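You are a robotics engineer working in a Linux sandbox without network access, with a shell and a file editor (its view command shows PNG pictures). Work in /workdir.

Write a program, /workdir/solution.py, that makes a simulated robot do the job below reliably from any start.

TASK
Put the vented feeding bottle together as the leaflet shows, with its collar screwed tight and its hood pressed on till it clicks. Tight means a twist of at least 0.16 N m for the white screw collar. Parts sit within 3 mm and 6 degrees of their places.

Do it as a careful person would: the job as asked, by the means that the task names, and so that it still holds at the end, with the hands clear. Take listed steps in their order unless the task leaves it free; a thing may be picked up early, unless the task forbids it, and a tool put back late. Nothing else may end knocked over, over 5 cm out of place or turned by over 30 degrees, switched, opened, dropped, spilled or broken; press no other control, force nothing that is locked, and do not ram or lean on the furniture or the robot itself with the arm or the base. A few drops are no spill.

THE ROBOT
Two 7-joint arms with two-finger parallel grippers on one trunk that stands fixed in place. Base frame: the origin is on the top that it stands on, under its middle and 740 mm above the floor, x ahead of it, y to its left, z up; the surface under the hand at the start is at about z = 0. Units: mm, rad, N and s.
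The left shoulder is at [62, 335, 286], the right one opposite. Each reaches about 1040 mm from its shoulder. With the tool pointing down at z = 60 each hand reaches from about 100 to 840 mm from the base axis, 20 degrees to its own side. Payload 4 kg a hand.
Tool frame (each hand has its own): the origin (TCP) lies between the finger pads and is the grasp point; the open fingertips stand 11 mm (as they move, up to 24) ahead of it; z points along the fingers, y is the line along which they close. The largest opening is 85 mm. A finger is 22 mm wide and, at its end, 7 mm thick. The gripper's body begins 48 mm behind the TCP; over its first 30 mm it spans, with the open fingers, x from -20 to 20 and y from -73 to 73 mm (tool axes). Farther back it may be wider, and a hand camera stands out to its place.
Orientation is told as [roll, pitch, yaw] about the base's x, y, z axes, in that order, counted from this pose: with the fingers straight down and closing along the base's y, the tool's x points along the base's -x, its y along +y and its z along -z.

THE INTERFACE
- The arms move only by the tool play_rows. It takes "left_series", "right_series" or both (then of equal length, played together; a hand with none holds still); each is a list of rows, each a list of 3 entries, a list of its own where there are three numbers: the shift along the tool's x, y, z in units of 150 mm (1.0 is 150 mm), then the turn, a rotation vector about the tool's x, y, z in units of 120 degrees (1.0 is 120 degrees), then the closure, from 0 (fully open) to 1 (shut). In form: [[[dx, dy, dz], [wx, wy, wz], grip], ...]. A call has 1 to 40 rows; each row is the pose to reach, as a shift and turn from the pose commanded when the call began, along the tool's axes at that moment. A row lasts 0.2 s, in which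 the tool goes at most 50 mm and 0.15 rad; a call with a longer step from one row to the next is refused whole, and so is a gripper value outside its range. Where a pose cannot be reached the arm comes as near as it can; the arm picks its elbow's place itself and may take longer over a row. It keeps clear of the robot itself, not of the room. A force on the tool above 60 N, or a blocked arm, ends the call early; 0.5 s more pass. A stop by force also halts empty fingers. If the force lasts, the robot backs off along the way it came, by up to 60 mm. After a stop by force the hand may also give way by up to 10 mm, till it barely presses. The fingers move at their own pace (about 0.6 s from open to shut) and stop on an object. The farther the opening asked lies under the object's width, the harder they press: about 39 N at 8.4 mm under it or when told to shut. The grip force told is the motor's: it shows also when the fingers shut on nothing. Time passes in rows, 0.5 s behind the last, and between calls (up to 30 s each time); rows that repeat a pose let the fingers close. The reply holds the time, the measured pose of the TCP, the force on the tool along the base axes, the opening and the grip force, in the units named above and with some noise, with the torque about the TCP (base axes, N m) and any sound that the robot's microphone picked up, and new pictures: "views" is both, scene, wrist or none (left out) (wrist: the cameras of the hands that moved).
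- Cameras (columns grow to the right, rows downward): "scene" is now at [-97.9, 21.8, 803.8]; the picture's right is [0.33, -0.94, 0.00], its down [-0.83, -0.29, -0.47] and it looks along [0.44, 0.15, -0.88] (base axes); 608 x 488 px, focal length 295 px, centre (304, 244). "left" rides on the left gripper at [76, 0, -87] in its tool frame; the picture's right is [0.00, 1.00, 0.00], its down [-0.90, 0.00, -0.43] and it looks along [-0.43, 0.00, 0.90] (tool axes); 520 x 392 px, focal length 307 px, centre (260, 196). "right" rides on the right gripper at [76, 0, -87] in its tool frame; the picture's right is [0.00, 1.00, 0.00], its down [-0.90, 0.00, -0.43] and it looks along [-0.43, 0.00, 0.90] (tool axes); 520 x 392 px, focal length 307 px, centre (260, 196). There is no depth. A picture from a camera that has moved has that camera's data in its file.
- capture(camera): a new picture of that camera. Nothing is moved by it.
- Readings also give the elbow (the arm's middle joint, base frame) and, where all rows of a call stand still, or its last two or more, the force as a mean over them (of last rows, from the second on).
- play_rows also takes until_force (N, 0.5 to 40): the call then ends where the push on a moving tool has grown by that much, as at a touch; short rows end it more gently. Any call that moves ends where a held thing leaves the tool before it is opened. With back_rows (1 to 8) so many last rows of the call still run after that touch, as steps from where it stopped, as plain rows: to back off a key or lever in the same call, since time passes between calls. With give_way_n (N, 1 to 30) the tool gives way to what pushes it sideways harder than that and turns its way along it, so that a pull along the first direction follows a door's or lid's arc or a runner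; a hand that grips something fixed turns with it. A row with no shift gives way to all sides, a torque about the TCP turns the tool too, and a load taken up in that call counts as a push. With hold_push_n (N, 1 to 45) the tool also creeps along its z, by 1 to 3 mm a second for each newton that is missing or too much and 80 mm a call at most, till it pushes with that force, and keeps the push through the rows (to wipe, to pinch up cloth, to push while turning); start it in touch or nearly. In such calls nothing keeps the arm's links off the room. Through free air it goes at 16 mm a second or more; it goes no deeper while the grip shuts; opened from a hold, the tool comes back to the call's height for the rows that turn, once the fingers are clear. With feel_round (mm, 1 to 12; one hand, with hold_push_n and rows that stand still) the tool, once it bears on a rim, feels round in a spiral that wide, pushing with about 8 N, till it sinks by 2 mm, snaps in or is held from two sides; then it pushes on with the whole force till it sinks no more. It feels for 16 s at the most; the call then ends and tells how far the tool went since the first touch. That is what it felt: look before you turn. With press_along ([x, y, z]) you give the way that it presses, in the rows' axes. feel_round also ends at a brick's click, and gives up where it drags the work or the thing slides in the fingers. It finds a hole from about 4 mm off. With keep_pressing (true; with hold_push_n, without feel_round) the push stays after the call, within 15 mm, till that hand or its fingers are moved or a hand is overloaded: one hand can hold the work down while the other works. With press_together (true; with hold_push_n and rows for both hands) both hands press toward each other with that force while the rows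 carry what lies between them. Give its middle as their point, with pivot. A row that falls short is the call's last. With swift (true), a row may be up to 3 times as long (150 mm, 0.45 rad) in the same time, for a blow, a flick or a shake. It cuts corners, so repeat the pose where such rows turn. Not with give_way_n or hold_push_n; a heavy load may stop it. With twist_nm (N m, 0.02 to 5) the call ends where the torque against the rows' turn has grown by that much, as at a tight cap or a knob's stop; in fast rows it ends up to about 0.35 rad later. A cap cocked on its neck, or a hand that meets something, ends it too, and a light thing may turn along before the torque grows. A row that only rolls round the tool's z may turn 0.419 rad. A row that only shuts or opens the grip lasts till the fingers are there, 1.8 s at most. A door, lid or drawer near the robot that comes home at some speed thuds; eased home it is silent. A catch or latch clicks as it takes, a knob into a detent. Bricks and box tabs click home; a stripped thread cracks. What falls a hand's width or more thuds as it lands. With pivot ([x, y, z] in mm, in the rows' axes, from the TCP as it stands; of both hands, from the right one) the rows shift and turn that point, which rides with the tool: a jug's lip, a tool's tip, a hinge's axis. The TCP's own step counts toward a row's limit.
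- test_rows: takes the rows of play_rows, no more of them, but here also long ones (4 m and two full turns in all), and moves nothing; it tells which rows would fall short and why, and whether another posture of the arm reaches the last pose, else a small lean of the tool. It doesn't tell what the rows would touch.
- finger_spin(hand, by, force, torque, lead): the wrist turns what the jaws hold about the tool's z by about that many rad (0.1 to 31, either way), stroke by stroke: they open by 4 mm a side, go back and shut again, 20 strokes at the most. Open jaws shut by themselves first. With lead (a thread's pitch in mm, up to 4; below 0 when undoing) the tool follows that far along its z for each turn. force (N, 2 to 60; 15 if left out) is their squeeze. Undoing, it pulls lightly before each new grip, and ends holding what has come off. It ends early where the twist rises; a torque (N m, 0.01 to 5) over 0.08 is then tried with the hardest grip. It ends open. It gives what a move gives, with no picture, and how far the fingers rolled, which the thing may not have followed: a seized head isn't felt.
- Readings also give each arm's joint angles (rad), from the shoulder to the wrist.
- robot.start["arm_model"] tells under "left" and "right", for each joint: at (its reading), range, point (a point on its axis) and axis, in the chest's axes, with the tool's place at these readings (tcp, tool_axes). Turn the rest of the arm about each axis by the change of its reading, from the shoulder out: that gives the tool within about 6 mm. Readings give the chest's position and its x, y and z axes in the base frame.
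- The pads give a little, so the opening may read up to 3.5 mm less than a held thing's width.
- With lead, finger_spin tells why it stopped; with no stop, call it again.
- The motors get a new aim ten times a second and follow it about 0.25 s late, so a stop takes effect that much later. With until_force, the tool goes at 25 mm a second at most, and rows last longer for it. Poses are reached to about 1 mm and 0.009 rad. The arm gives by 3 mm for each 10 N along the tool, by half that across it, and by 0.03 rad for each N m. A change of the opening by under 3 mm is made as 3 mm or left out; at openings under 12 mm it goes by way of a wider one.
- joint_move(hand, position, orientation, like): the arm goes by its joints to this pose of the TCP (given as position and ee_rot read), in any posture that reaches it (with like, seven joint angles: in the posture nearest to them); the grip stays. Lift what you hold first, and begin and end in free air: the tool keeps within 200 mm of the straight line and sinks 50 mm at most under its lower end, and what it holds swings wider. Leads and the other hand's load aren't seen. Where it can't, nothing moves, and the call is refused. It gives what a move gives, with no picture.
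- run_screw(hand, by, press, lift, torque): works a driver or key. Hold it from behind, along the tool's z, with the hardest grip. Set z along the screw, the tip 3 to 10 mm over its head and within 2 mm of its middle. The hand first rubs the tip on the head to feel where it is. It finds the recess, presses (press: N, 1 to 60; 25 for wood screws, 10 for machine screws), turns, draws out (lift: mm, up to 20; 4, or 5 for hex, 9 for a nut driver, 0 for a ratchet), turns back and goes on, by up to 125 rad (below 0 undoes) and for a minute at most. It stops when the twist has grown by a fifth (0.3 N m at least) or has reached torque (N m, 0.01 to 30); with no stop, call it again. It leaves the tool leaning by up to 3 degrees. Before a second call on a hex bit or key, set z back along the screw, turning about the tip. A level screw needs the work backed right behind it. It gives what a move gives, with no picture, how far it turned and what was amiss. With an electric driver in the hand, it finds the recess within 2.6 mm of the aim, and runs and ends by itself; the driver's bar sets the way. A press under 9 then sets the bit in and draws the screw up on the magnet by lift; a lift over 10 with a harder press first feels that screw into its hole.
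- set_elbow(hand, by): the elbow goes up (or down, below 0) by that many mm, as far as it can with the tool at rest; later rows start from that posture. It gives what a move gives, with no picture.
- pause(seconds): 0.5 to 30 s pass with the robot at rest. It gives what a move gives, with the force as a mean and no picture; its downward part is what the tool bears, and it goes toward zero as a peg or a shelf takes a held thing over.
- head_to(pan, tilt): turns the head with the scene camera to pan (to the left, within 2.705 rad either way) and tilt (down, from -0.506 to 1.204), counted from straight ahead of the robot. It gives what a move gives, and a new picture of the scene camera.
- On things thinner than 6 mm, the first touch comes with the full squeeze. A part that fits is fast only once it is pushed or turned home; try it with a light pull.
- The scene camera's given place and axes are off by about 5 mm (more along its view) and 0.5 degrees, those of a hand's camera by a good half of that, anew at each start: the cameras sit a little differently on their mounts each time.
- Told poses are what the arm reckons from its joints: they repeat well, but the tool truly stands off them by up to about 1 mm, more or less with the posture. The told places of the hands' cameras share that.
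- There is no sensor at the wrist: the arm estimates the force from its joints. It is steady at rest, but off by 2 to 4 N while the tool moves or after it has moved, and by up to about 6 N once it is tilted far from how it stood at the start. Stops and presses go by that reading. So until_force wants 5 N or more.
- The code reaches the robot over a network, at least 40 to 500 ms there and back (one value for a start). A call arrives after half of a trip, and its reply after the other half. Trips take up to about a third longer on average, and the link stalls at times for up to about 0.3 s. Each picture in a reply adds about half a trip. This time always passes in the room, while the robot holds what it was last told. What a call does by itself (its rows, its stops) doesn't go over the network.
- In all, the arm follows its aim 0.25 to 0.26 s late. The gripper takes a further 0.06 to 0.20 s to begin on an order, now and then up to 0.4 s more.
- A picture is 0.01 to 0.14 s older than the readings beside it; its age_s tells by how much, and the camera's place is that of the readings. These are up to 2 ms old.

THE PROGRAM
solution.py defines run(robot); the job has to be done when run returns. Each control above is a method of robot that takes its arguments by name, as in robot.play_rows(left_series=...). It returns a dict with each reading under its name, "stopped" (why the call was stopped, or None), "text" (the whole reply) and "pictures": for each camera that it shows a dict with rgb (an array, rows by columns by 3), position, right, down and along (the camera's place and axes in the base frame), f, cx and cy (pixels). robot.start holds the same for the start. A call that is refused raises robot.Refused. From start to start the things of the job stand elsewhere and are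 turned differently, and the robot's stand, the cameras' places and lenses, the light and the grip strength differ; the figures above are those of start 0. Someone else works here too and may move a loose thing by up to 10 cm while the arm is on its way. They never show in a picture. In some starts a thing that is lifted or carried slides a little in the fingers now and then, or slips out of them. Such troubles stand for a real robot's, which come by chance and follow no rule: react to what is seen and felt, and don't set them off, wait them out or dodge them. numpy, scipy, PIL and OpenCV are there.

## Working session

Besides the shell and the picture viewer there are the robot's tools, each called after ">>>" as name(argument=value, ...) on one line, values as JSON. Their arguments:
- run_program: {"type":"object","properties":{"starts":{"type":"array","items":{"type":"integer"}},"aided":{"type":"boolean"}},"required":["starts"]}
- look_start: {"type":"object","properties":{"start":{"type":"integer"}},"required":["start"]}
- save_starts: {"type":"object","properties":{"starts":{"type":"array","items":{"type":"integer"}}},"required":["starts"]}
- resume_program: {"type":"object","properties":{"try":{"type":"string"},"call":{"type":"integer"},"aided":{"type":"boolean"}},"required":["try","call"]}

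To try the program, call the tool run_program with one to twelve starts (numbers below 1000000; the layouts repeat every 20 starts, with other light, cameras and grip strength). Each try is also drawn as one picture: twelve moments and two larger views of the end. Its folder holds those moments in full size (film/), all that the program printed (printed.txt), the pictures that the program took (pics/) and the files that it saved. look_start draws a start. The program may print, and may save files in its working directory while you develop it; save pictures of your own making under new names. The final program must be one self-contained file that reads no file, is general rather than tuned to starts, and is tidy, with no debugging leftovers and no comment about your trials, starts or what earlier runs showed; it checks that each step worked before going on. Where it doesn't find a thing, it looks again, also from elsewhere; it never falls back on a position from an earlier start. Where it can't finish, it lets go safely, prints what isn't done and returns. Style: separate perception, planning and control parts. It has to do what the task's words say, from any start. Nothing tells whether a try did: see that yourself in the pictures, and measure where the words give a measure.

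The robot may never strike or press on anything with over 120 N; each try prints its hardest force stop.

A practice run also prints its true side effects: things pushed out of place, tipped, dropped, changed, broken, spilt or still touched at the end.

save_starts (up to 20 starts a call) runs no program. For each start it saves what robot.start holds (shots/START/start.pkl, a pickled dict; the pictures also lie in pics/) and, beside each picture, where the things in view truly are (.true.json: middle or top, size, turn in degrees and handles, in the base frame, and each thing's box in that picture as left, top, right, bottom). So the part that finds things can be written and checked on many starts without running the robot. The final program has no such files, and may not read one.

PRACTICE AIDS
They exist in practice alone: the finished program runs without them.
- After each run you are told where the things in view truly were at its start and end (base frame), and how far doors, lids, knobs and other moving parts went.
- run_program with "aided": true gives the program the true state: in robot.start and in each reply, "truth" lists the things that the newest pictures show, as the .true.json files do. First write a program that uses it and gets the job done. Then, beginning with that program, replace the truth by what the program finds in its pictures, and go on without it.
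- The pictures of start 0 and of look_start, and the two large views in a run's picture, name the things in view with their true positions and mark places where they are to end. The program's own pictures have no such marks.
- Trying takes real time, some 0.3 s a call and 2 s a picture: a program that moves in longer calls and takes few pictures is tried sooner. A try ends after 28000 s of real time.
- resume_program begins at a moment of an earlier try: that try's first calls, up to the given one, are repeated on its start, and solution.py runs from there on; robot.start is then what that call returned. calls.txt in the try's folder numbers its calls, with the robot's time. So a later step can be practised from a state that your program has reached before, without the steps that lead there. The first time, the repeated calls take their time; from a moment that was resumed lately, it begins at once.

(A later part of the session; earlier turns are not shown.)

```bash
cd /workdir && cat src/a_model.py
```

```text
"""Assembles the vented feeding bottle: vent tube, vent plug, teat, screw collar, hood.

Lengths are in mm, angles in rad, forces in N; places are in the robot's base frame.
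The file has four parts: the model of the things, perception, planning and control.
"""
import itertools
from dataclasses import dataclass, field, replace

import cv2
import numpy as np
from scipy.optimize import least_squares, minimize
from scipy.spatial.transform import Rotation

# ======================================================================================
# Model: frames, the parts of the bottle, and what is known about the table
# ======================================================================================

UP = np.array([0.0, 0.0, 1.0])
TOOL_DOWN = np.diag([-1.0, 1.0, -1.0])
SIDES = ("left", "right")
FULL_OPENING = 85.0
CAMERA_PLACE, CAMERA_AXIS = np.array([76.0, 0.0, -87.0]), np.array([-0.43, 0.0, 0.903])   # tool frame
TRAY_FLOOR = 4.0


def unit(v):
    return v / np.maximum(np.linalg.norm(v, axis=-1, keepdims=True), 1e-9)


def turn(rotvec):
    return Rotation.from_rotvec(rotvec).as_matrix()


def heading(angle):
    return np.array([np.cos(angle), np.sin(angle), 0.0])


def angle_between(a, b):
    return float(np.arccos(np.clip(np.dot(a, b), -1.0, 1.0)))


def turn_onto(a, b):
    """The smallest rotation that takes the direction a to the direction b."""
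    return turn(unit(np.cross(a, b)) * angle_between(a, b))


def tool_axes(yaw, lean=0.0):
    """Fingers down, the camera looking along yaw; lean swings the fingers that way."""
    return turn(UP * yaw) @ turn([0.0, -lean, 0.0]) @ TOOL_DOWN


@dataclass(frozen=True, eq=False)
class Frame:
    """A place p with axes R (columns)."""
    p: np.ndarray
    R: np.ndarray

    def shifted(self, by):
        return Frame(self.p + by, self.R)

    def backed(self, distance):
        return self.shifted(-distance * self.R[:, 2])

    def at_height(self, z):
        return self.shifted(UP * (z - self.p[2]))

    def toward(self, other, share):
        swing = Rotation.from_matrix(self.R.T @ other.R).as_rotvec()
        return Frame(self.p + share * (other.p - self.p), self.R @ turn(share * swing))

    def gap(self, other):
        """Distance and angle to another frame."""
        swing = Rotation.from_matrix(self.R.T @ other.R).magnitude()
        return float(np.linalg.norm(other.p - self.p)), float(swing)


@dataclass(frozen=True, eq=False)
class Pose:
    """Where a round part is: the middle of its lower end, and its axis from there."""
    foot: np.ndarray
    axis: np.ndarray = field(default_factory=lambda: UP)

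    def at(self, height):
        return self.foot + height * self.axis

    def shifted(self, by):
        return Pose(self.foot + by, self.axis)

    def within(self, frame):
        return Pose(frame.R.T @ (self.foot - frame.p), frame.R.T @ self.axis)

    def carried_by(self, frame):
        return Pose(frame.p + frame.R @ self.foot, frame.R @ self.axis)

    @property
    def tilt(self):
        return angle_between(self.axis, UP)

    @property
    def lies(self):
        return bool(np.sin(self.tilt) > 0.45)

    @property
    def stands(self):
        return self.tilt < 0.45

    @property
    def is_level(self):
        return bool(np.sin(self.tilt) < 0.06)

    @property
    def is_upside_down(self):
        return self.tilt > 2.35


@dataclass(frozen=True, eq=False)
class Part:
    name: str
    height: float
    radius: float
    seat: float = 0.0      # height of its foot in the finished bottle
    tips: float = 0.0      # height above its foot that the fingertips go down to
    width: float = 0.0     # its width where it is gripped
    squeeze: float = 0.0   # the opening asked for to grip it
    push: float = 0.0      # the most force that seating it may take
    leeway: float = 3.0    # how far above its seat it may come to rest
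    ride: float = 0.0      # how much higher it may stay till the fingers let it go
    rests: tuple = ()      # the tilts, in degrees, at which it can lie after a fall


BOTTLE = Part("bottle", 125.0, 29.0, tips=60.0, width=58.0)
TUBE = Part("vent tube", 121.0, 23.0, seat=12.0, tips=111.0, width=46.0, squeeze=39.0, push=24.0, ride=7.0, rests=(85,))
PLUG = Part("vent plug", 18.0, 23.0, seat=127.0, tips=10.0, width=24.0, squeeze=16.0, push=36.0, leeway=4.0, rests=(180,))
TEAT = Part("teat", 41.0, 23.0, seat=135.5, tips=5.0, width=37.0, squeeze=30.0, leeway=5.5, ride=7.0, rests=(118,))
COLLAR = Part("screw collar", 34.0, 29.0, seat=114.0, tips=11.0, width=58.0, squeeze=48.0, push=14.0, rests=(90, 180))
HOOD = Part("hood", 41.0, 27.5, seat=142.5, tips=11.0, width=55.0, squeeze=47.0, push=14.0, rests=(98, 180))
FLANGE = Part("flange of the vent plug", 18.0, 23.0, tips=2.0, width=46.0, squeeze=39.0)
STAND = Part("stand of the vent tube", 64.0, 15.0)
ORDER = (TUBE, PLUG, TEAT, COLLAR, HOOD)

THREAD_PITCH = 3.0
THREAD_TRAVEL = 6.0         # the loose collar rests this far above its seat
LEAFLET_WIDTH, LEAFLET_HEIGHT, LEAFLET_DEPTH, LEAFLET_LEAN = 420.0, 265.0, 193.0, 134.0


@dataclass
class Load:
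    """A part in a hand."""
    part: Part
    origin: Pose            # where it was taken from
    pose: Pose              # in the tool frame
    bias: np.ndarray        # how far off that the hand's camera makes it out


@dataclass
class World:
    """What the robot believes."""
    places: dict = field(default_factory=dict)    # Part -> Pose of what is neither held nor fitted
    homes: dict = field(default_factory=dict)     # Part -> Pose at the start
    disturbed: set = field(default_factory=set)   # the parts that may have left their tray's floor
    fitted: list = field(default_factory=list)    # the parts on the bottle, in their order
    leaflet: Frame = None                         # the middle of its front foot; y points back
    tight: bool = False
    clicked: bool = False

    def seat_of(self, part):
        raised = THREAD_TRAVEL if part is COLLAR and not self.tight else 0.0
        return self.places[BOTTLE].shifted(UP * (part.seat + raised))

    def stack_top(self):
        return max(self.seat_of(part).foot[2] + part.height for part in [BOTTLE] + self.fitted)

    def members(self, thing):
        """The parts [(part, pose)] to know a thing by: for the bottle, the two on top."""
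        if thing is not BOTTLE:
            return [(thing, self.places[thing])]
        return [(part, self.seat_of(part)) for part in ([BOTTLE] + self.fitted)[:-3:-1]]

    def others(self, thing):
        """The parts [(part, pose)] that may hide a thing."""
        others = [(part, pose) for part, pose in self.places.items() if part not in (thing, BOTTLE)]
        if thing is not BOTTLE and not (thing in self.places and self.on_bottle(thing)):
            others += [(part, self.seat_of(part)) for part in self.fitted]
        return others

    def overlap(self, part, pose, other):
        apart = (pose.at(part.height / 2) - self.places[other].at(other.height / 2))[:2]
        return np.hypot(*apart) < 0.7 * (part.radius + other.radius)

    def on_bottle(self, part):
        pose = self.places[part]
        return bool(BOTTLE in self.places and self.overlap(part, pose, BOTTLE) and pose.at(part.height)[2] > BOTTLE.height)

    def at_seat(self, part, pose, aside, above):
        off = pose.at(part.tips) - self.seat_of(part).at(part.tips)
        return np.hypot(*off[:2]) < aside and abs(off[2]) < above and pose.tilt < np.radians(6)

    def has_room(self, part, pose):
        """Whether the part can be there without standing in another one, or in the leaflet."""
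        if self.leaflet is not None:
            x, y, _ = pose.within(self.leaflet).foot
            if abs(x) < LEAFLET_WIDTH / 2 and -part.radius / 2 < y < LEAFLET_DEPTH:
                return False
        return not any(self.overlap(part, pose, other) for other in self.places if other not in (part, STAND))

    def left_to_do(self):
        steps = [f"the {part.name} is not fitted" for part in ORDER if part not in self.fitted]
        return steps + ["the collar is not tight"] * (not self.tight) + ["the hood has not clicked"] * (not self.clicked)
```

```bash
cd /workdir && cat src/b_see.py
```

```text
# ======================================================================================
# Perception: the outlines of the known shapes are fitted to the edges in the pictures
# ======================================================================================

# Half sections (radius, height); a third entry marks a corner that shows as an edge.
SECTIONS = {
    BOTTLE: [(0, 0), (27, 0), (29, 3), (29, 99), (23, 108), (23, 125, 1), (20, 125, 1), (20, 115), (0, 115)],
    TUBE: [(0, 0), (4, 0), (4, 79), (19.7, 94.5), (19.7, 112.5), (23, 112.5), (23, 121, 1), (17.2, 121, 1),
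           (17.2, 105), (0, 105)],
    PLUG: [(0, 0), (16.5, 0, 1), (16.5, 6), (23, 6), (23, 8.5), (12, 8.5, 1), (12, 17.4, 1), (2.6, 17.6, 1), (2.6, 14), (0, 14)],
    TEAT: [(0, 0), (23, 0), (23, 3), (18.4, 3, 1), (18.4, 13), (15.8, 20.2), (6.1, 29, 1), (6.1, 37.5), (4.2, 41), (0, 41)],
    COLLAR: [(24.9, 0, 1), (28.8, 0), (28.8, 26.7, 1), (24, 26.7), (24, 34, 1), (18.8, 34, 1), (18.8, 24.8), (24.9, 24.8)],
    HOOD: [(0, 0), (27, 0), (27, 24), (24, 34.7), (17.8, 41, 1), (0, 41)],
    STAND: [(0, 0), (9, 0), (9, 64), (0, 64)],
}
# Colours, as angle (degrees) and length of (log(red / green), log(blue / green)).
TINTS = {TUBE: (142, 0.50), PLUG: (236, 0.58), TEAT: (290, 0.49), HOOD: (133, 0.30)}
SHEET = float(np.hypot(LEAFLET_HEIGHT, LEAFLET_LEAN))
TABLE = np.array([[40.0, -560.0], [920.0, 560.0]])


def tip_reach(opening):
    """How far the fingertips stand ahead of the TCP."""
    return float(np.interp(opening, [0, 22, 46, 58, 72, 85], [24, 24, 22, 20, 16.5, 11]))


def axes_of(pose):
    return turn_onto(UP, pose.axis) if pose.axis[2] > -0.999 else TOOL_DOWN


class Shape:
    """The solid that a half section sweeps."""
    CELL = 0.25

    def __init__(self, section):
        self.corners = np.array([corner[:2] for corner in section], float)
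        self.sharp = [len(corner) > 2 for corner in section]
        self.runs = unit(np.roll(self.corners, -1, axis=0) - self.corners)
        solid = np.zeros((int(self.corners[:, 1].max() / self.CELL) + 9, 130), np.uint8)
        cv2.fillPoly(solid, [np.round(self.corners / self.CELL + [0, 4]).astype(np.int32)], 1)
        self.solid = cv2.erode(solid, np.ones((5, 5), np.uint8)).astype(bool)

    def lowest(self, pose):
        return pose.foot[2] + (self.corners @ [-np.sin(pose.tilt), np.cos(pose.tilt)]).min()

    def pierced(self, starts, directions, steps):
        """Which of those rays, in the shape's own axes, go through it."""
        ray = starts[:, None] + directions[:, None] * steps[..., None]
        rows = np.clip(ray[..., 2] / self.CELL + 4.5, 0, self.solid.shape[0] - 1).astype(int)
        columns = np.minimum(np.hypot(ray[..., 0], ray[..., 1]) / self.CELL + 0.5, self.solid.shape[1] - 1)
        return self.solid[rows, columns.astype(int)].any(axis=1)

    def hides(self, pose, points, eye):
        axes, height = axes_of(pose), self.corners[:, 1].max()
        starts, directions = (points - pose.foot) @ axes, unit(eye - points) @ axes
        nearest = np.einsum("ij,ij->i", UP * height / 2 - starts, directions)
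        steps = np.maximum(nearest[:, None] + np.arange(-1, 1, 1.5 / (height / 2 + 25)) * (height / 2 + 25), 1.0)
        return self.pierced(starts, directions, steps)

    def candidates(self, eye, spacing):
        """Points and directions of its corners and of the lines where it curves out of sight."""
        away, facing = np.hypot(*eye[:2]) + 1e-6, np.arctan2(eye[1], eye[0])
        points, tangents = [], []
        for k, (radius, z) in enumerate(self.corners):
            before, run = self.runs[k - 1], self.runs[k]
            if radius == 0:
                continue
            angles = np.linspace(0, 2 * np.pi, int(2 * np.pi * radius / spacing) + 4, endpoint=False)
            seen = [r[1] * (away * np.cos(angles) - radius) - r[0] * (eye[2] - z) > 0 for r in (before, run)]
            convex = before[0] * run[1] > before[1] * run[0]
            angles = facing + angles[seen[0] | seen[1] if self.sharp[k] else (seen[0] != seen[1]) & convex]
            c, s = np.cos(angles), np.sin(angles)
            points.append(np.c_[radius * c, radius * s, np.full(len(c), z)])
            tangents.append(np.c_[-s, c, 0 * c])
            cosine = (radius + run[0] / run[1] * (eye[2] - z)) / away if run[1] > 0 else 1.0
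            if abs(cosine) < 1:
                length = np.linalg.norm(self.corners[(k + 1) % len(self.corners)] - self.corners[k])
                count = int(length / spacing) + 1
                radii, heights = (self.corners[k] + np.outer((np.arange(count) + 0.5) / count * length, run)).T
                for angle in facing + np.array([-1, 1]) * np.arccos(cosine):
                    points.append(np.outer(radii, heading(angle)) + np.outer(heights, UP))
                    tangents.append(np.tile(run[0] * heading(angle) + run[1] * UP, (count, 1)))
        return np.concatenate(points), np.concatenate(tangents)

    def edges(self, pose, eye, spacing):
        """Its edges as seen from eye: points, directions, and which side of each is empty (or 0)."""
        axes = axes_of(pose)
        eye = axes.T @ (eye - pose.foot)
        points, tangents = self.candidates(eye, spacing)
        shown = ~self.pierced(points, unit(eye - points), 0.9 * np.arange(1, 42) ** 1.25)
        points, tangents = points[shown], tangents[shown]
        rays = unit(points - eye)
        aside = unit(np.cross(rays, tangents))
        steps = np.sinh(np.linspace(-3, 3, 71)) * 9
        full = [self.pierced(points + sign * 1.2 * aside, rays, steps) for sign in (-1, 1)]
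        return pose.foot + points @ axes.T, tangents @ axes.T, full[0].astype(float) - full[1]


SHAPES = {part: Shape(section) for part, section in SECTIONS.items()}


def resting(part, axis, floor):
    """The pose of a part with that axis on a floor, with the place where it is gripped over the origin."""
    pose = Pose(-part.tips * axis, axis)
    return pose.shifted(UP * (floor - SHAPES[part].lowest(pose)))


def resting_poses(part, step, propped=False):
    """The ways in which a loose part may stand or lie on a tray or the table, at headings a step (degrees) apart."""
    tilts = [0, *part.rests]
    tilts += [tilt + by for tilt in tilts for by in (-22, 22) if propped and 0 < tilt + by < 180]
    axes = [np.cos(tilt) * UP + np.sin(tilt) * heading(azimuth) for tilt in np.radians(tilts)
            for azimuth in np.radians(np.arange(0, 360, step if np.sin(tilt) > 0.1 else 360))]
    return [resting(part, axis, TRAY_FLOOR * 0.6) for axis in axes]


def is_borne(part, pose):
    """Whether the part is at a height where the table or a tray can bear it."""
    return -5.0 < SHAPES[part].lowest(pose) < 16.0


def sample(image, pixels):
    """Bilinear values of an image at pixels (..., 2); zero outside."""
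    flat = pixels.reshape(-1, 2).astype(np.float32)
    spare = -len(flat) % 512
    flat = np.concatenate([flat, np.zeros((spare, 2), np.float32)]).reshape(-1, 512, 2)
    values = cv2.remap(image, flat, None, cv2.INTER_LINEAR).reshape(flat.shape[0] * 512, -1)
    return values[:len(values) - spare].reshape(*pixels.shape[:-1], *image.shape[2:])


def box_hides(low, high, points, eye):
    """Which points a box with those corners hides from eye (all in the box's axes)."""
    span = points - eye
    span = np.where(np.abs(span) < 1e-9, 1e-9, span)
    a, b = (low - eye) / span, (high - eye) / span
    enter, leave = np.minimum(a, b).max(axis=-1), np.maximum(a, b).min(axis=-1)
    return (enter < leave) & (enter < 1) & (leave > 0)


class View:
    """A picture, with the camera's place and the maps that the fits read."""

    def __init__(self, picture, side, frame, opening):
        self.picture = picture
        self.side, self.frame, self.opening = side, frame, opening
        self.rgb = np.asarray(picture["rgb"], np.float32)
        self.told = Frame(np.array(picture["position"], float),
                          Rotation.from_matrix(np.array([picture[k] for k in ("right", "down", "along")]).T).as_matrix())
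        self.camera = self.told
        self.focal, self.centre = picture["f"], np.array([picture["cx"], picture["cy"]]) - 0.5
        self.board = None       # the leaflet's sheet, once its place is known
        self.maps = {}

    def correct(self, mount):
        """Shifts and turns the camera in its own axes, by mount (6 numbers)."""
        self.camera = Frame(self.told.p + self.told.R @ mount[:3], self.told.R @ turn(mount[3:]))

    def project(self, points):
        local = (points - self.camera.p) @ self.camera.R
        return self.centre + self.focal * local[..., :2] / np.maximum(local[..., 2:], 1.0)

    def shows(self, points):
        """Which points lie in the picture and are not behind the camera's own hand."""
        pixels = self.project(points)
        shown = ((pixels > 3) & (pixels < np.array(self.rgb.shape[1::-1]) - 4)).all(axis=-1)
        if self.board is not None:
            local, eye = ((p - self.board.p) @ self.board.R for p in (points, self.camera.p))
            shown &= ~box_hides(np.array([-LEAFLET_WIDTH / 2 - 3, -1, -3]), np.array([LEAFLET_WIDTH / 2 + 3, 4, SHEET + 3]), local, eye)
        if self.frame is not None:
            local, eye = ((p - self.frame.p) @ self.frame.R for p in (points, self.camera.p))
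            half, tip = self.opening / 2, tip_reach(self.opening)
            boxes = (((-12, half, tip - 40), (12, half + 10, tip + 1)), ((-14, half + 5, -50), (14, half + 20, tip - 18)),
                     ((-18, half + 5, -90), (18, 78, tip - 38)), ((-20, 0, -90), (20, 78, -48)))
            for low, high in boxes:
                for mirror in ([1, 1, 1], [1, -1, 1]):
                    shown &= ~box_hides(np.array(low), np.array(high), local * mirror, eye * mirror)
        return shown

    def edge_map(self, blur, faint):
        """Edge strength, from 0 to 1, as a vector at twice the angle of the edge's normal."""
        grain, knee = (1.0, 0.004) if faint else (0.7, 0.04)
        if (faint, 0) not in self.maps:
            smooth = cv2.GaussianBlur(self.rgb, (0, 0), grain)
            mixed = smooth @ np.float32([[0.33, 1.0, 0.5], [0.34, -1.0, 0.5], [0.33, 0.0, -1.0]])
            level = cv2.GaussianBlur(mixed[..., 0], (0, 0), 5.0) + 25
            gx, gy = (cv2.Scharr(mixed, -1, *order) / (32 * level[..., None]) for order in ((1, 0), (0, 1)))
            xx, xy, yy = (gx * gx).sum(2), (gx * gy).sum(2), (gy * gy).sum(2)
            strength = np.sqrt(xx + yy) + 1e-6
            self.maps[faint, 0] = np.dstack([xx - yy, 2 * xy]) / (strength * (strength + knee))[..., None]
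        if (faint, blur) not in self.maps:
            gain = np.float32(np.hypot(1, blur / (2.1 * grain)))
            self.maps[faint, blur] = gain * cv2.GaussianBlur(self.maps[faint, 0], (0, 0), blur)
        return self.maps[faint, blur]

    def hues(self):
        """Log ratios of red and of blue to green, counted from the picture's grey."""
        if "hues" not in self.maps:
            logs = np.log(cv2.GaussianBlur(self.rgb, (0, 0), 0.7) + 6)
            hues = logs[..., [0, 2]] - logs[..., 1:2]
            self.maps["hues"] = hues - np.median(hues[::4, ::4], axis=(0, 1))
        return self.maps["hues"]

    def tint_map(self, part, blur):
        """From 0 to 1: how much each pixel has the part's colour."""
        if (part, 0) not in self.maps:
            angle, length = TINTS[part]
            along, across = (self.hues() @ np.float32(heading(np.radians(angle + a))[:2]) for a in (0, 90))
            self.maps[part, 0] = np.clip((along - 1.2 * np.abs(across)) / (0.75 * length) - 0.15, 0, 1)
        if (part, blur) not in self.maps:
            self.maps[part, blur] = cv2.GaussianBlur(self.maps[part, 0], (0, 0), blur)
        return self.maps[part, blur]

    def tint_near(self, part, point, radius):
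        pixel, span = self.project(point), radius * self.focal / np.linalg.norm(point - self.camera.p)
        (left, top), (right, bottom) = (np.maximum(pixel + sign * span, 0).astype(int) for sign in (-1, 1))
        return self.tint_map(part, 1.2)[top:bottom, left:right].sum() > 0.02 * span * span

    def response(self, part, points, tangents, empty, blur):
        """How well the picture agrees with a part's edges, point by point."""
        pixels = self.project(points)
        run = unit(self.project(points + 0.5 * tangents) - pixels)
        edge = sample(self.edge_map(blur, faint=part is BOTTLE), pixels)
        agreement = edge[..., 0] * (run[..., 1] ** 2 - run[..., 0] ** 2) - 2 * edge[..., 1] * run[..., 0] * run[..., 1]
        if part in TINTS:
            tint, out = self.tint_map(part, blur), run[..., ::-1] * [-1, 1] * (0.7 + blur)
            agreement = agreement + empty * (sample(tint, pixels - out) - sample(tint, pixels + out))
        return agreement


class Outline:
    """The edges of a part that one view shows."""

    def __init__(self, view, part, pose, others=(), spacing=1.5, squash=1.0):
        points, tangents, empty = SHAPES[part].edges(pose, view.camera.p, spacing)
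        if squash != 1.0:
            jaws = view.frame.R[:, 1]
            narrow = np.eye(3) - (1 - squash) * np.outer(jaws, jaws)
            points, tangents = pose.foot + (points - pose.foot) @ narrow, tangents @ narrow
        shown = view.shows(points)
        for other, at in others:
            shown &= ~SHAPES[other].hides(at, points, view.camera.p)
        self.view, self.part, self.share = view, part, shown.sum() / max(len(shown), 1)
        self.points, self.tangents, self.empty = points[shown], tangents[shown], empty[shown]

    def total(self, points, blur):
        """The summed response with its points at those places (..., n, 3)."""
        return self.view.response(self.part, points, self.tangents, self.empty, blur).sum(axis=-1)

    def colours(self):
        """How much of the part's colour there is just inside its silhouette, point by point."""
        inward = unit(np.cross(self.tangents, self.points - self.view.camera.p)) * self.empty[:, None]
        pixels = self.view.project(self.points + 2.5 * inward)[self.empty != 0]
        return sample(self.view.tint_map(self.part, 0), pixels) if len(pixels) else np.zeros(0)


@dataclass(frozen=True, eq=False)
class Freedom:
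    """A way in which a fit may move a thing: a shift, or a turn about its pivot."""
    direction: np.ndarray
    spread: float           # how far it is expected to be off
    reach: float = 0.0      # how far the first, coarse search goes
    turns: bool = False


@dataclass(frozen=True, eq=False)
class Fit:
    poses: list
    score: float            # the mean response of the edges that show
    sights: float           # in how many views, counting parts of one, it shows
    length: float = 0.0     # of all the edges that show
    coloured: bool = False  # whether the first member has its own colour

    @property
    def weight(self):
        return self.score * self.sights / (self.sights + 1.0)

    @property
< truncated lines 280-381 >
..., others)
            for rank, place in enumerate(apart(places, 35.0, 3)) for pose in resting_poses(part, 40, propped=rank < 2)]
    return [found for found in rough + fits if is_borne(part, found.pose)]


def board_of(leaflet):
    """The frame of the leaning sheet: x along its foot, z up the sheet."""
    return Frame(leaflet.p, leaflet.R @ turn([-np.arctan2(LEAFLET_LEAN, LEAFLET_HEIGHT), 0, 0]))


def leaflet_scores(views, placings, blur, density):
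    """How well the leaflet's border shows at each placing (x, y, yaw)."""
    along_, up = np.array([LEAFLET_WIDTH, 0, 0]), np.array([0, LEAFLET_LEAN, LEAFLET_HEIGHT])
    shares = (np.arange(density) + 0.5)[:, None] / density
    local = np.vstack([(shares - 0.5) * along_ + k * up for k in (0, 1)] + [shares * up + k * along_ for k in (-0.5, 0.5)])
    runs = np.repeat(unit(np.array([along_, up])), 2 * density, axis=0)
    axes = turn(placings[:, 2:] * UP).astype(np.float32)
    points = np.einsum("nij,kj->nki", axes, local) + (placings * [1, 1, 0])[:, None]
    tangents = np.einsum("nij,kj->nki", axes, runs)
    return sum(view.response(None, points, tangents, 0, blur).mean(axis=1) for view in views) / len(views)


def find_leaflet(views, parts_middle):
    """The leaflet's frame and score; it stands near the parts and faces them."""
    placings = np.array([[*(parts_middle + back * heading(yaw + np.pi / 2) + aside * heading(yaw))[:2], yaw]
                         for yaw in np.radians(np.arange(0, 360, 4)) for back in range(70, 440, 16)
                         for aside in range(-288, 289, 24)])
    scores = np.concatenate([leaflet_scores(views, chunk, 7.0, 5) for chunk in np.array_split(placings, 20)])
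    best, tried = (0.0, None), []
    for placing in placings[np.argsort(-scores)[:400]]:
        if len(tried) < 12 and all(np.abs((placing - earlier) / [40, 40, 0.15]).max() > 1 for earlier in tried):
            tried.append(placing)
            for blur in (7.0, 2.5):
                simplex = placing + np.vstack([np.zeros(3), np.diag([1.5, 1.5, 0.006]) * blur])
                result = minimize(lambda x: -leaflet_scores(views, x[None], blur, 24)[0], placing, method="Nelder-Mead",
                                  options=dict(initial_simplex=simplex, xatol=0.5, fatol=1e-3))
                placing = result.x
            best = max(best, (-result.fun, Frame(placing * [1, 1, 0], turn(UP * placing[2]))), key=lambda b: b[0])
    return best


class Calibration:
    """How a hand's camera sits off its told place, from series of views of things that stood still."""
    SPREAD = np.array([3.0, 3.0, 5.0, 0.005, 0.005, 0.005])
    MOST_MISFIT = 25.0          # that one more sighting may add

    def __init__(self):
        self.mount, self.misfit = np.zeros(6), 0.0
        self.heights = []       # for each thing, the height expected and how far that may be off
        self.sightings = []     # the thing's number, the camera's told place and axes, the point as it saw it
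        self.keep()

    def keep(self):
        """Lets the latest series count for good."""
        self.kept = self.mount, self.misfit, tuple(self.heights), tuple(self.sightings)

    def forget(self):
        """Drops the latest series, unless it was kept."""
        self.mount, self.misfit = self.kept[:2]
        self.heights, self.sightings = map(list, self.kept[2:])

    def begin(self, height, spread):
        self.forget()
        self.heights.append((height, spread))

    def add(self, view, point):
        """Takes a sighting of the latest thing. Returns its place, or None where the sightings disagree."""
        seen = (point - view.camera.p) @ view.camera.R
        self.sightings.append((len(self.heights) - 1, view.told.p, view.told.R, seen))
        things, eyes, axes, seen = (np.array(column) for column in zip(*self.sightings))
        heights, spreads = np.array(self.heights).T
        ranges = np.linalg.norm(seen, axis=1, keepdims=True)
        rays = np.einsum("nij,nj->ni", axes, seen / ranges)

        def points(mount):
            return eyes + np.einsum("nij,nj->ni", axes, mount[:3] + seen @ turn(mount[3:]).T)

        def misses(unknowns):
            mount, places = unknowns[:6], unknowns[6:].reshape(-1, 3)
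            off = points(mount) - places[things]
            deep = (off * rays).sum(axis=1, keepdims=True)
            errors = np.hstack([(off - deep * rays) / (0.25 + ranges / 1000), deep / (ranges / 110) ** 2]).ravel()
            softened = errors / np.sqrt((1 + np.hypot(1, errors)) / 2)
            return np.r_[softened, mount / self.SPREAD, (places[:, 2] - heights) / spreads]

        places = np.zeros((len(heights), 3))
        places[things] = points(self.mount)
        best = least_squares(misses, np.r_[self.mount, places.ravel()], x_scale=np.r_[self.SPREAD, np.full(places.size, 3.0)])
        if 2 * best.cost > self.misfit + self.MOST_MISFIT:
            return None
        self.mount, self.misfit = best.x[:6], 2 * best.cost
        last = points(self.mount)[-1]
        return last + rays[-1] * (best.x[-1] - last[2]) / rays[-1, 2]


class Eyes:
    """Keeps the world up to date with what the views show."""
    LEAST_SCORE = {BOTTLE: 0.42, TUBE: 0.38, PLUG: 0.38, TEAT: 0.42, COLLAR: 0.33, HOOD: 0.33}

    def __init__(self, world):
        self.world = world
        self.cameras = {side: Calibration() for side in SIDES}

    def prepare(self, *views):
        for view in views:
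            view.correct(self.cameras[view.side].mount)
            view.board = self.world.leaflet and board_of(self.world.leaflet)

    def plain(self, part, found):
        return found.score >= self.LEAST_SCORE[part] and found.sights >= 0.35 and found.coloured

    def outstanding(self, thing, fits):
        """The best of the fits that have room, if it is clearly better than those elsewhere."""
        fits = sorted((found for found in fits if found.coloured and self.world.has_room(thing, found.pose)),
                      key=lambda found: -found.weight)
        here = [found for found in fits if np.linalg.norm(found.pose.at(thing.tips) - fits[0].pose.at(thing.tips)) < 35]
        if not fits or fits[0].weight <= 1.2 * max((found.weight for found in fits if found not in here), default=0.0):
            return None

        def evidence(found):    # a pose that shows more edges wins if those are there too
            return (found.score - 0.55 * fits[0].score) * found.length * 1.2 ** found.pose.is_level * 1.05 ** found.pose.stands
        return max(here, key=evidence)

    def discover(self, part, views, area=TABLE):
        """Adds a part to the world, if that lacks it and the views show it standing in the area."""
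        world = self.world
        if part not in world.places:
            members = [(part, Pose(UP * TRAY_FLOOR * (part is not BOTTLE)))]
            found = self.outstanding(part, search(views, members, area, world.others(part), count=6))
            if found and found.weight > 0.24:
                world.places[part] = world.homes[part] = found.pose

    def survey(self, views):
        """Adds to the world what it lacks, and returns the names of what is still missing."""
        world = self.world
        self.prepare(*views)
        for part in (PLUG, TEAT, TUBE, HOOD, COLLAR):       # the most telling colours first
            self.discover(part, views)
        if TUBE in world.places:
            world.places[STAND] = world.places[TUBE]
        feet = np.array([world.places[part].foot[:2] for part in ORDER if part in world.places])
        if len(feet):
            score, leaflet = find_leaflet(views, np.r_[feet.mean(axis=0), 0.0])
            world.leaflet = leaflet if score > 0.12 else None
            self.prepare(*views)
        if len(feet) == len(ORDER):
            self.discover(BOTTLE, views, (feet.min(axis=0) - 100, feet.max(axis=0) + 100))
            self.discover(BOTTLE, views)
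        return [part.name for part in (BOTTLE,) + ORDER if part not in world.places] + ["leaflet"] * (not world.leaflet)

    def lose(self, part):
        """Drops what was believed of a part, and what the cameras learned from it."""
        self.world.places.pop(part, None)
        self.world.disturbed.add(part)
        for camera in self.cameras.values():
            camera.forget()

    def locate(self, thing, views, place, reach, held=()):
        """Looks for the bottle, or for a loose part, within reach of a place. Tells whether it was found."""
        world = self.world
        self.prepare(*views)
        area = np.clip([place[:2] - reach, place[:2] + reach], TABLE[0] - 100, TABLE[1] + 100)
        others = world.others(thing) + list(held)
        if thing is BOTTLE:
            members = [(part, pose.shifted(-world.places[BOTTLE].foot)) for part, pose in world.members(BOTTLE)]
            fits = search(views, members, area, others)
        else:
            members = [(thing, None)]
            fits = search_loose(views, thing, area, others)
        found, (top, pose) = self.outstanding(thing, fits), members[0]
        if found is None or not self.plain(top, found):
            return False
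        as_expected = found.pose.stands and found.pose.is_level and np.hypot(*(found.pose.foot - place)[:2]) < 125
        if not as_expected and found.sights < 1.3:      # one view may show a drawing, or mistake the tilt
            return False
        world.places[thing] = Pose(found.pose.foot - pose.foot) if thing is BOTTLE else found.pose
        return True

    def locate_on_top(self, part, views, reach):
        """Looks whether a lost part lies on top of the bottle, and notes its pose if so."""
        world = self.world
        world.fitted.append(part)
        found = self.locate(BOTTLE, views, world.places[BOTTLE].foot, reach)
        world.fitted.remove(part)
        pose = found and self.inspect(part, views)
        if pose:
            world.places[part] = pose
        return bool(pose)

    def has_moved(self, view):
        """Whether a view from the side plainly shows the bottle elsewhere than it was."""
        world = self.world
        self.prepare(view)
        was = world.places[BOTTLE].foot
        members = [(part, pose.shifted(-was)) for part, pose in world.members(BOTTLE)] + [(BOTTLE, Pose(np.zeros(3)))]
        found = self.outstanding(BOTTLE, search([view], members, (was[:2] - 130, was[:2] + 130)))
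        if not found or not self.plain(COLLAR, found):
            return False
        shift, ray = found.poses[-1].foot - was, unit((was - view.camera.p) * [1, 1, 0])
        return abs(shift @ ray) > 30 or abs(np.cross(shift, ray)[2]) > 12

    def begin(self, thing, side):
        """Starts a series of measurements of a thing that stands still. Tells whether the camera has had one before."""
        part, pose = self.world.members(thing)[0]
        spread = 2.0 if thing is BOTTLE else 3.0 if thing in self.world.disturbed else 0.5
        self.cameras[side].begin(pose.at(part.tips)[2], spread)
        return bool(self.cameras[side].sightings)

    def end(self, thing, side):
        """Ends a series; the camera goes on learning from it if the way the thing stands is certain."""
        if thing not in self.world.disturbed:
            self.cameras[side].keep()

    def measure(self, thing, view):
        """Refines the thing's place, and the camera's with it. Tells whether the thing is still there."""
        world = self.world
        self.prepare(view)
        members = world.members(thing)
        part, pose = members[0]
        ray = unit(pose.at(part.tips) - view.camera.p)
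        across = unit(np.cross(ray, view.camera.R[:, 0]))
        freedoms = [Freedom(across, 6.0, 12.0), Freedom(np.cross(ray, across), 6.0, 12.0), Freedom(ray, 5.0)]
        loose = thing in world.disturbed
        found = fit([view], members, freedoms + turning_freedoms(pose) * loose, world.others(thing))
        camera = self.cameras[view.side]
        place = camera.add(view, found.pose.at(part.tips)) if self.plain(part, found) else None
        if place is None:
            camera.forget()
        elif thing is BOTTLE:
            world.places[thing] = Pose(place * [1, 1, 0])
        else:
            axis = UP * np.sign(found.pose.axis[2]) if found.pose.is_level else found.pose.axis
            world.places[thing] = Pose(place - part.tips * axis, axis)
        return place is not None

    def fit_held(self, part, view, pose, tilting=False):
        """A held part's pose in the tool frame, or None where it doesn't show."""
        self.prepare(view)
        x, y, z = view.frame.R.T
        freedoms = [Freedom(x, 4.0, 9.0), Freedom(z, 4.0, 9.0), Freedom(y, 1.0)]
        freedoms += [Freedom(y, 0.07, 0.15, turns=True)] * tilting
        squash = min(view.opening / part.width, 1.0) if part is TEAT else 1.0
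        found = fit([view], [(part, pose.carried_by(view.frame))], freedoms, squash=squash)
        return found.pose.within(view.frame) if found.coloured and found.score > 0.75 * self.LEAST_SCORE[part] else None

    def take_up(self, part, view):
        """The load of a hand that has just shut on a part, and thereby centred it."""
        origin = self.world.places[part]
        pose = origin.within(view.frame)
        seen = self.fit_held(part, view, pose.shifted([0, -pose.at(part.tips)[1], 0]))
        if seen is None:
            return None
        off = seen.foot - pose.foot
        return Load(part, origin, pose.shifted(off * [0, 1, 0]), np.clip(off * [1, 0, 1], -2.5, 2.5))

    def follow(self, load, view):
        """Notes how the load has slid or turned in the fingers. Tells whether it is still seen there."""
        part, expected = load.part, load.pose.shifted(load.bias)
        seen = self.fit_held(part, view, expected, tilting=True)
        turned = seen is not None and angle_between(seen.axis, expected.axis) > np.radians(3.0)
        if seen is not None and not turned:
            seen = self.fit_held(part, view, expected)
        if seen is None:
            return False
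        slide, ray = seen.at(part.tips) - expected.at(part.tips), unit(expected.at(part.tips) - CAMERA_PLACE)
        if turned or abs(slide @ ray) > 3.0 or abs(np.cross(slide, ray)[1]) > 0.9:
            load.pose = seen.shifted(-load.bias)
        else:
            load.pose = load.pose.shifted(slide * [0, 1, 0])
        return True

    def inspect(self, part, views):
        """The pose of a part that should be on the bottle, or None where it isn't seen there."""
        world = self.world
        self.prepare(*views)
        x, y, _ = np.eye(3)
        freedoms = [Freedom(x, 3.0, 9.0), Freedom(y, 3.0, 9.0), Freedom(UP, 3.0, 9.0),
                    Freedom(x, 0.03, turns=True), Freedom(y, 0.03, turns=True)]
        others = [(TEAT, world.seat_of(TEAT))] * (part is COLLAR)
        seat = world.seat_of(part)
        found = fit(views, [(part, seat)], freedoms, others)
        return found.pose if self.plain(part, found) and found.pose.foot[2] > seat.foot[2] - 9 else None
```

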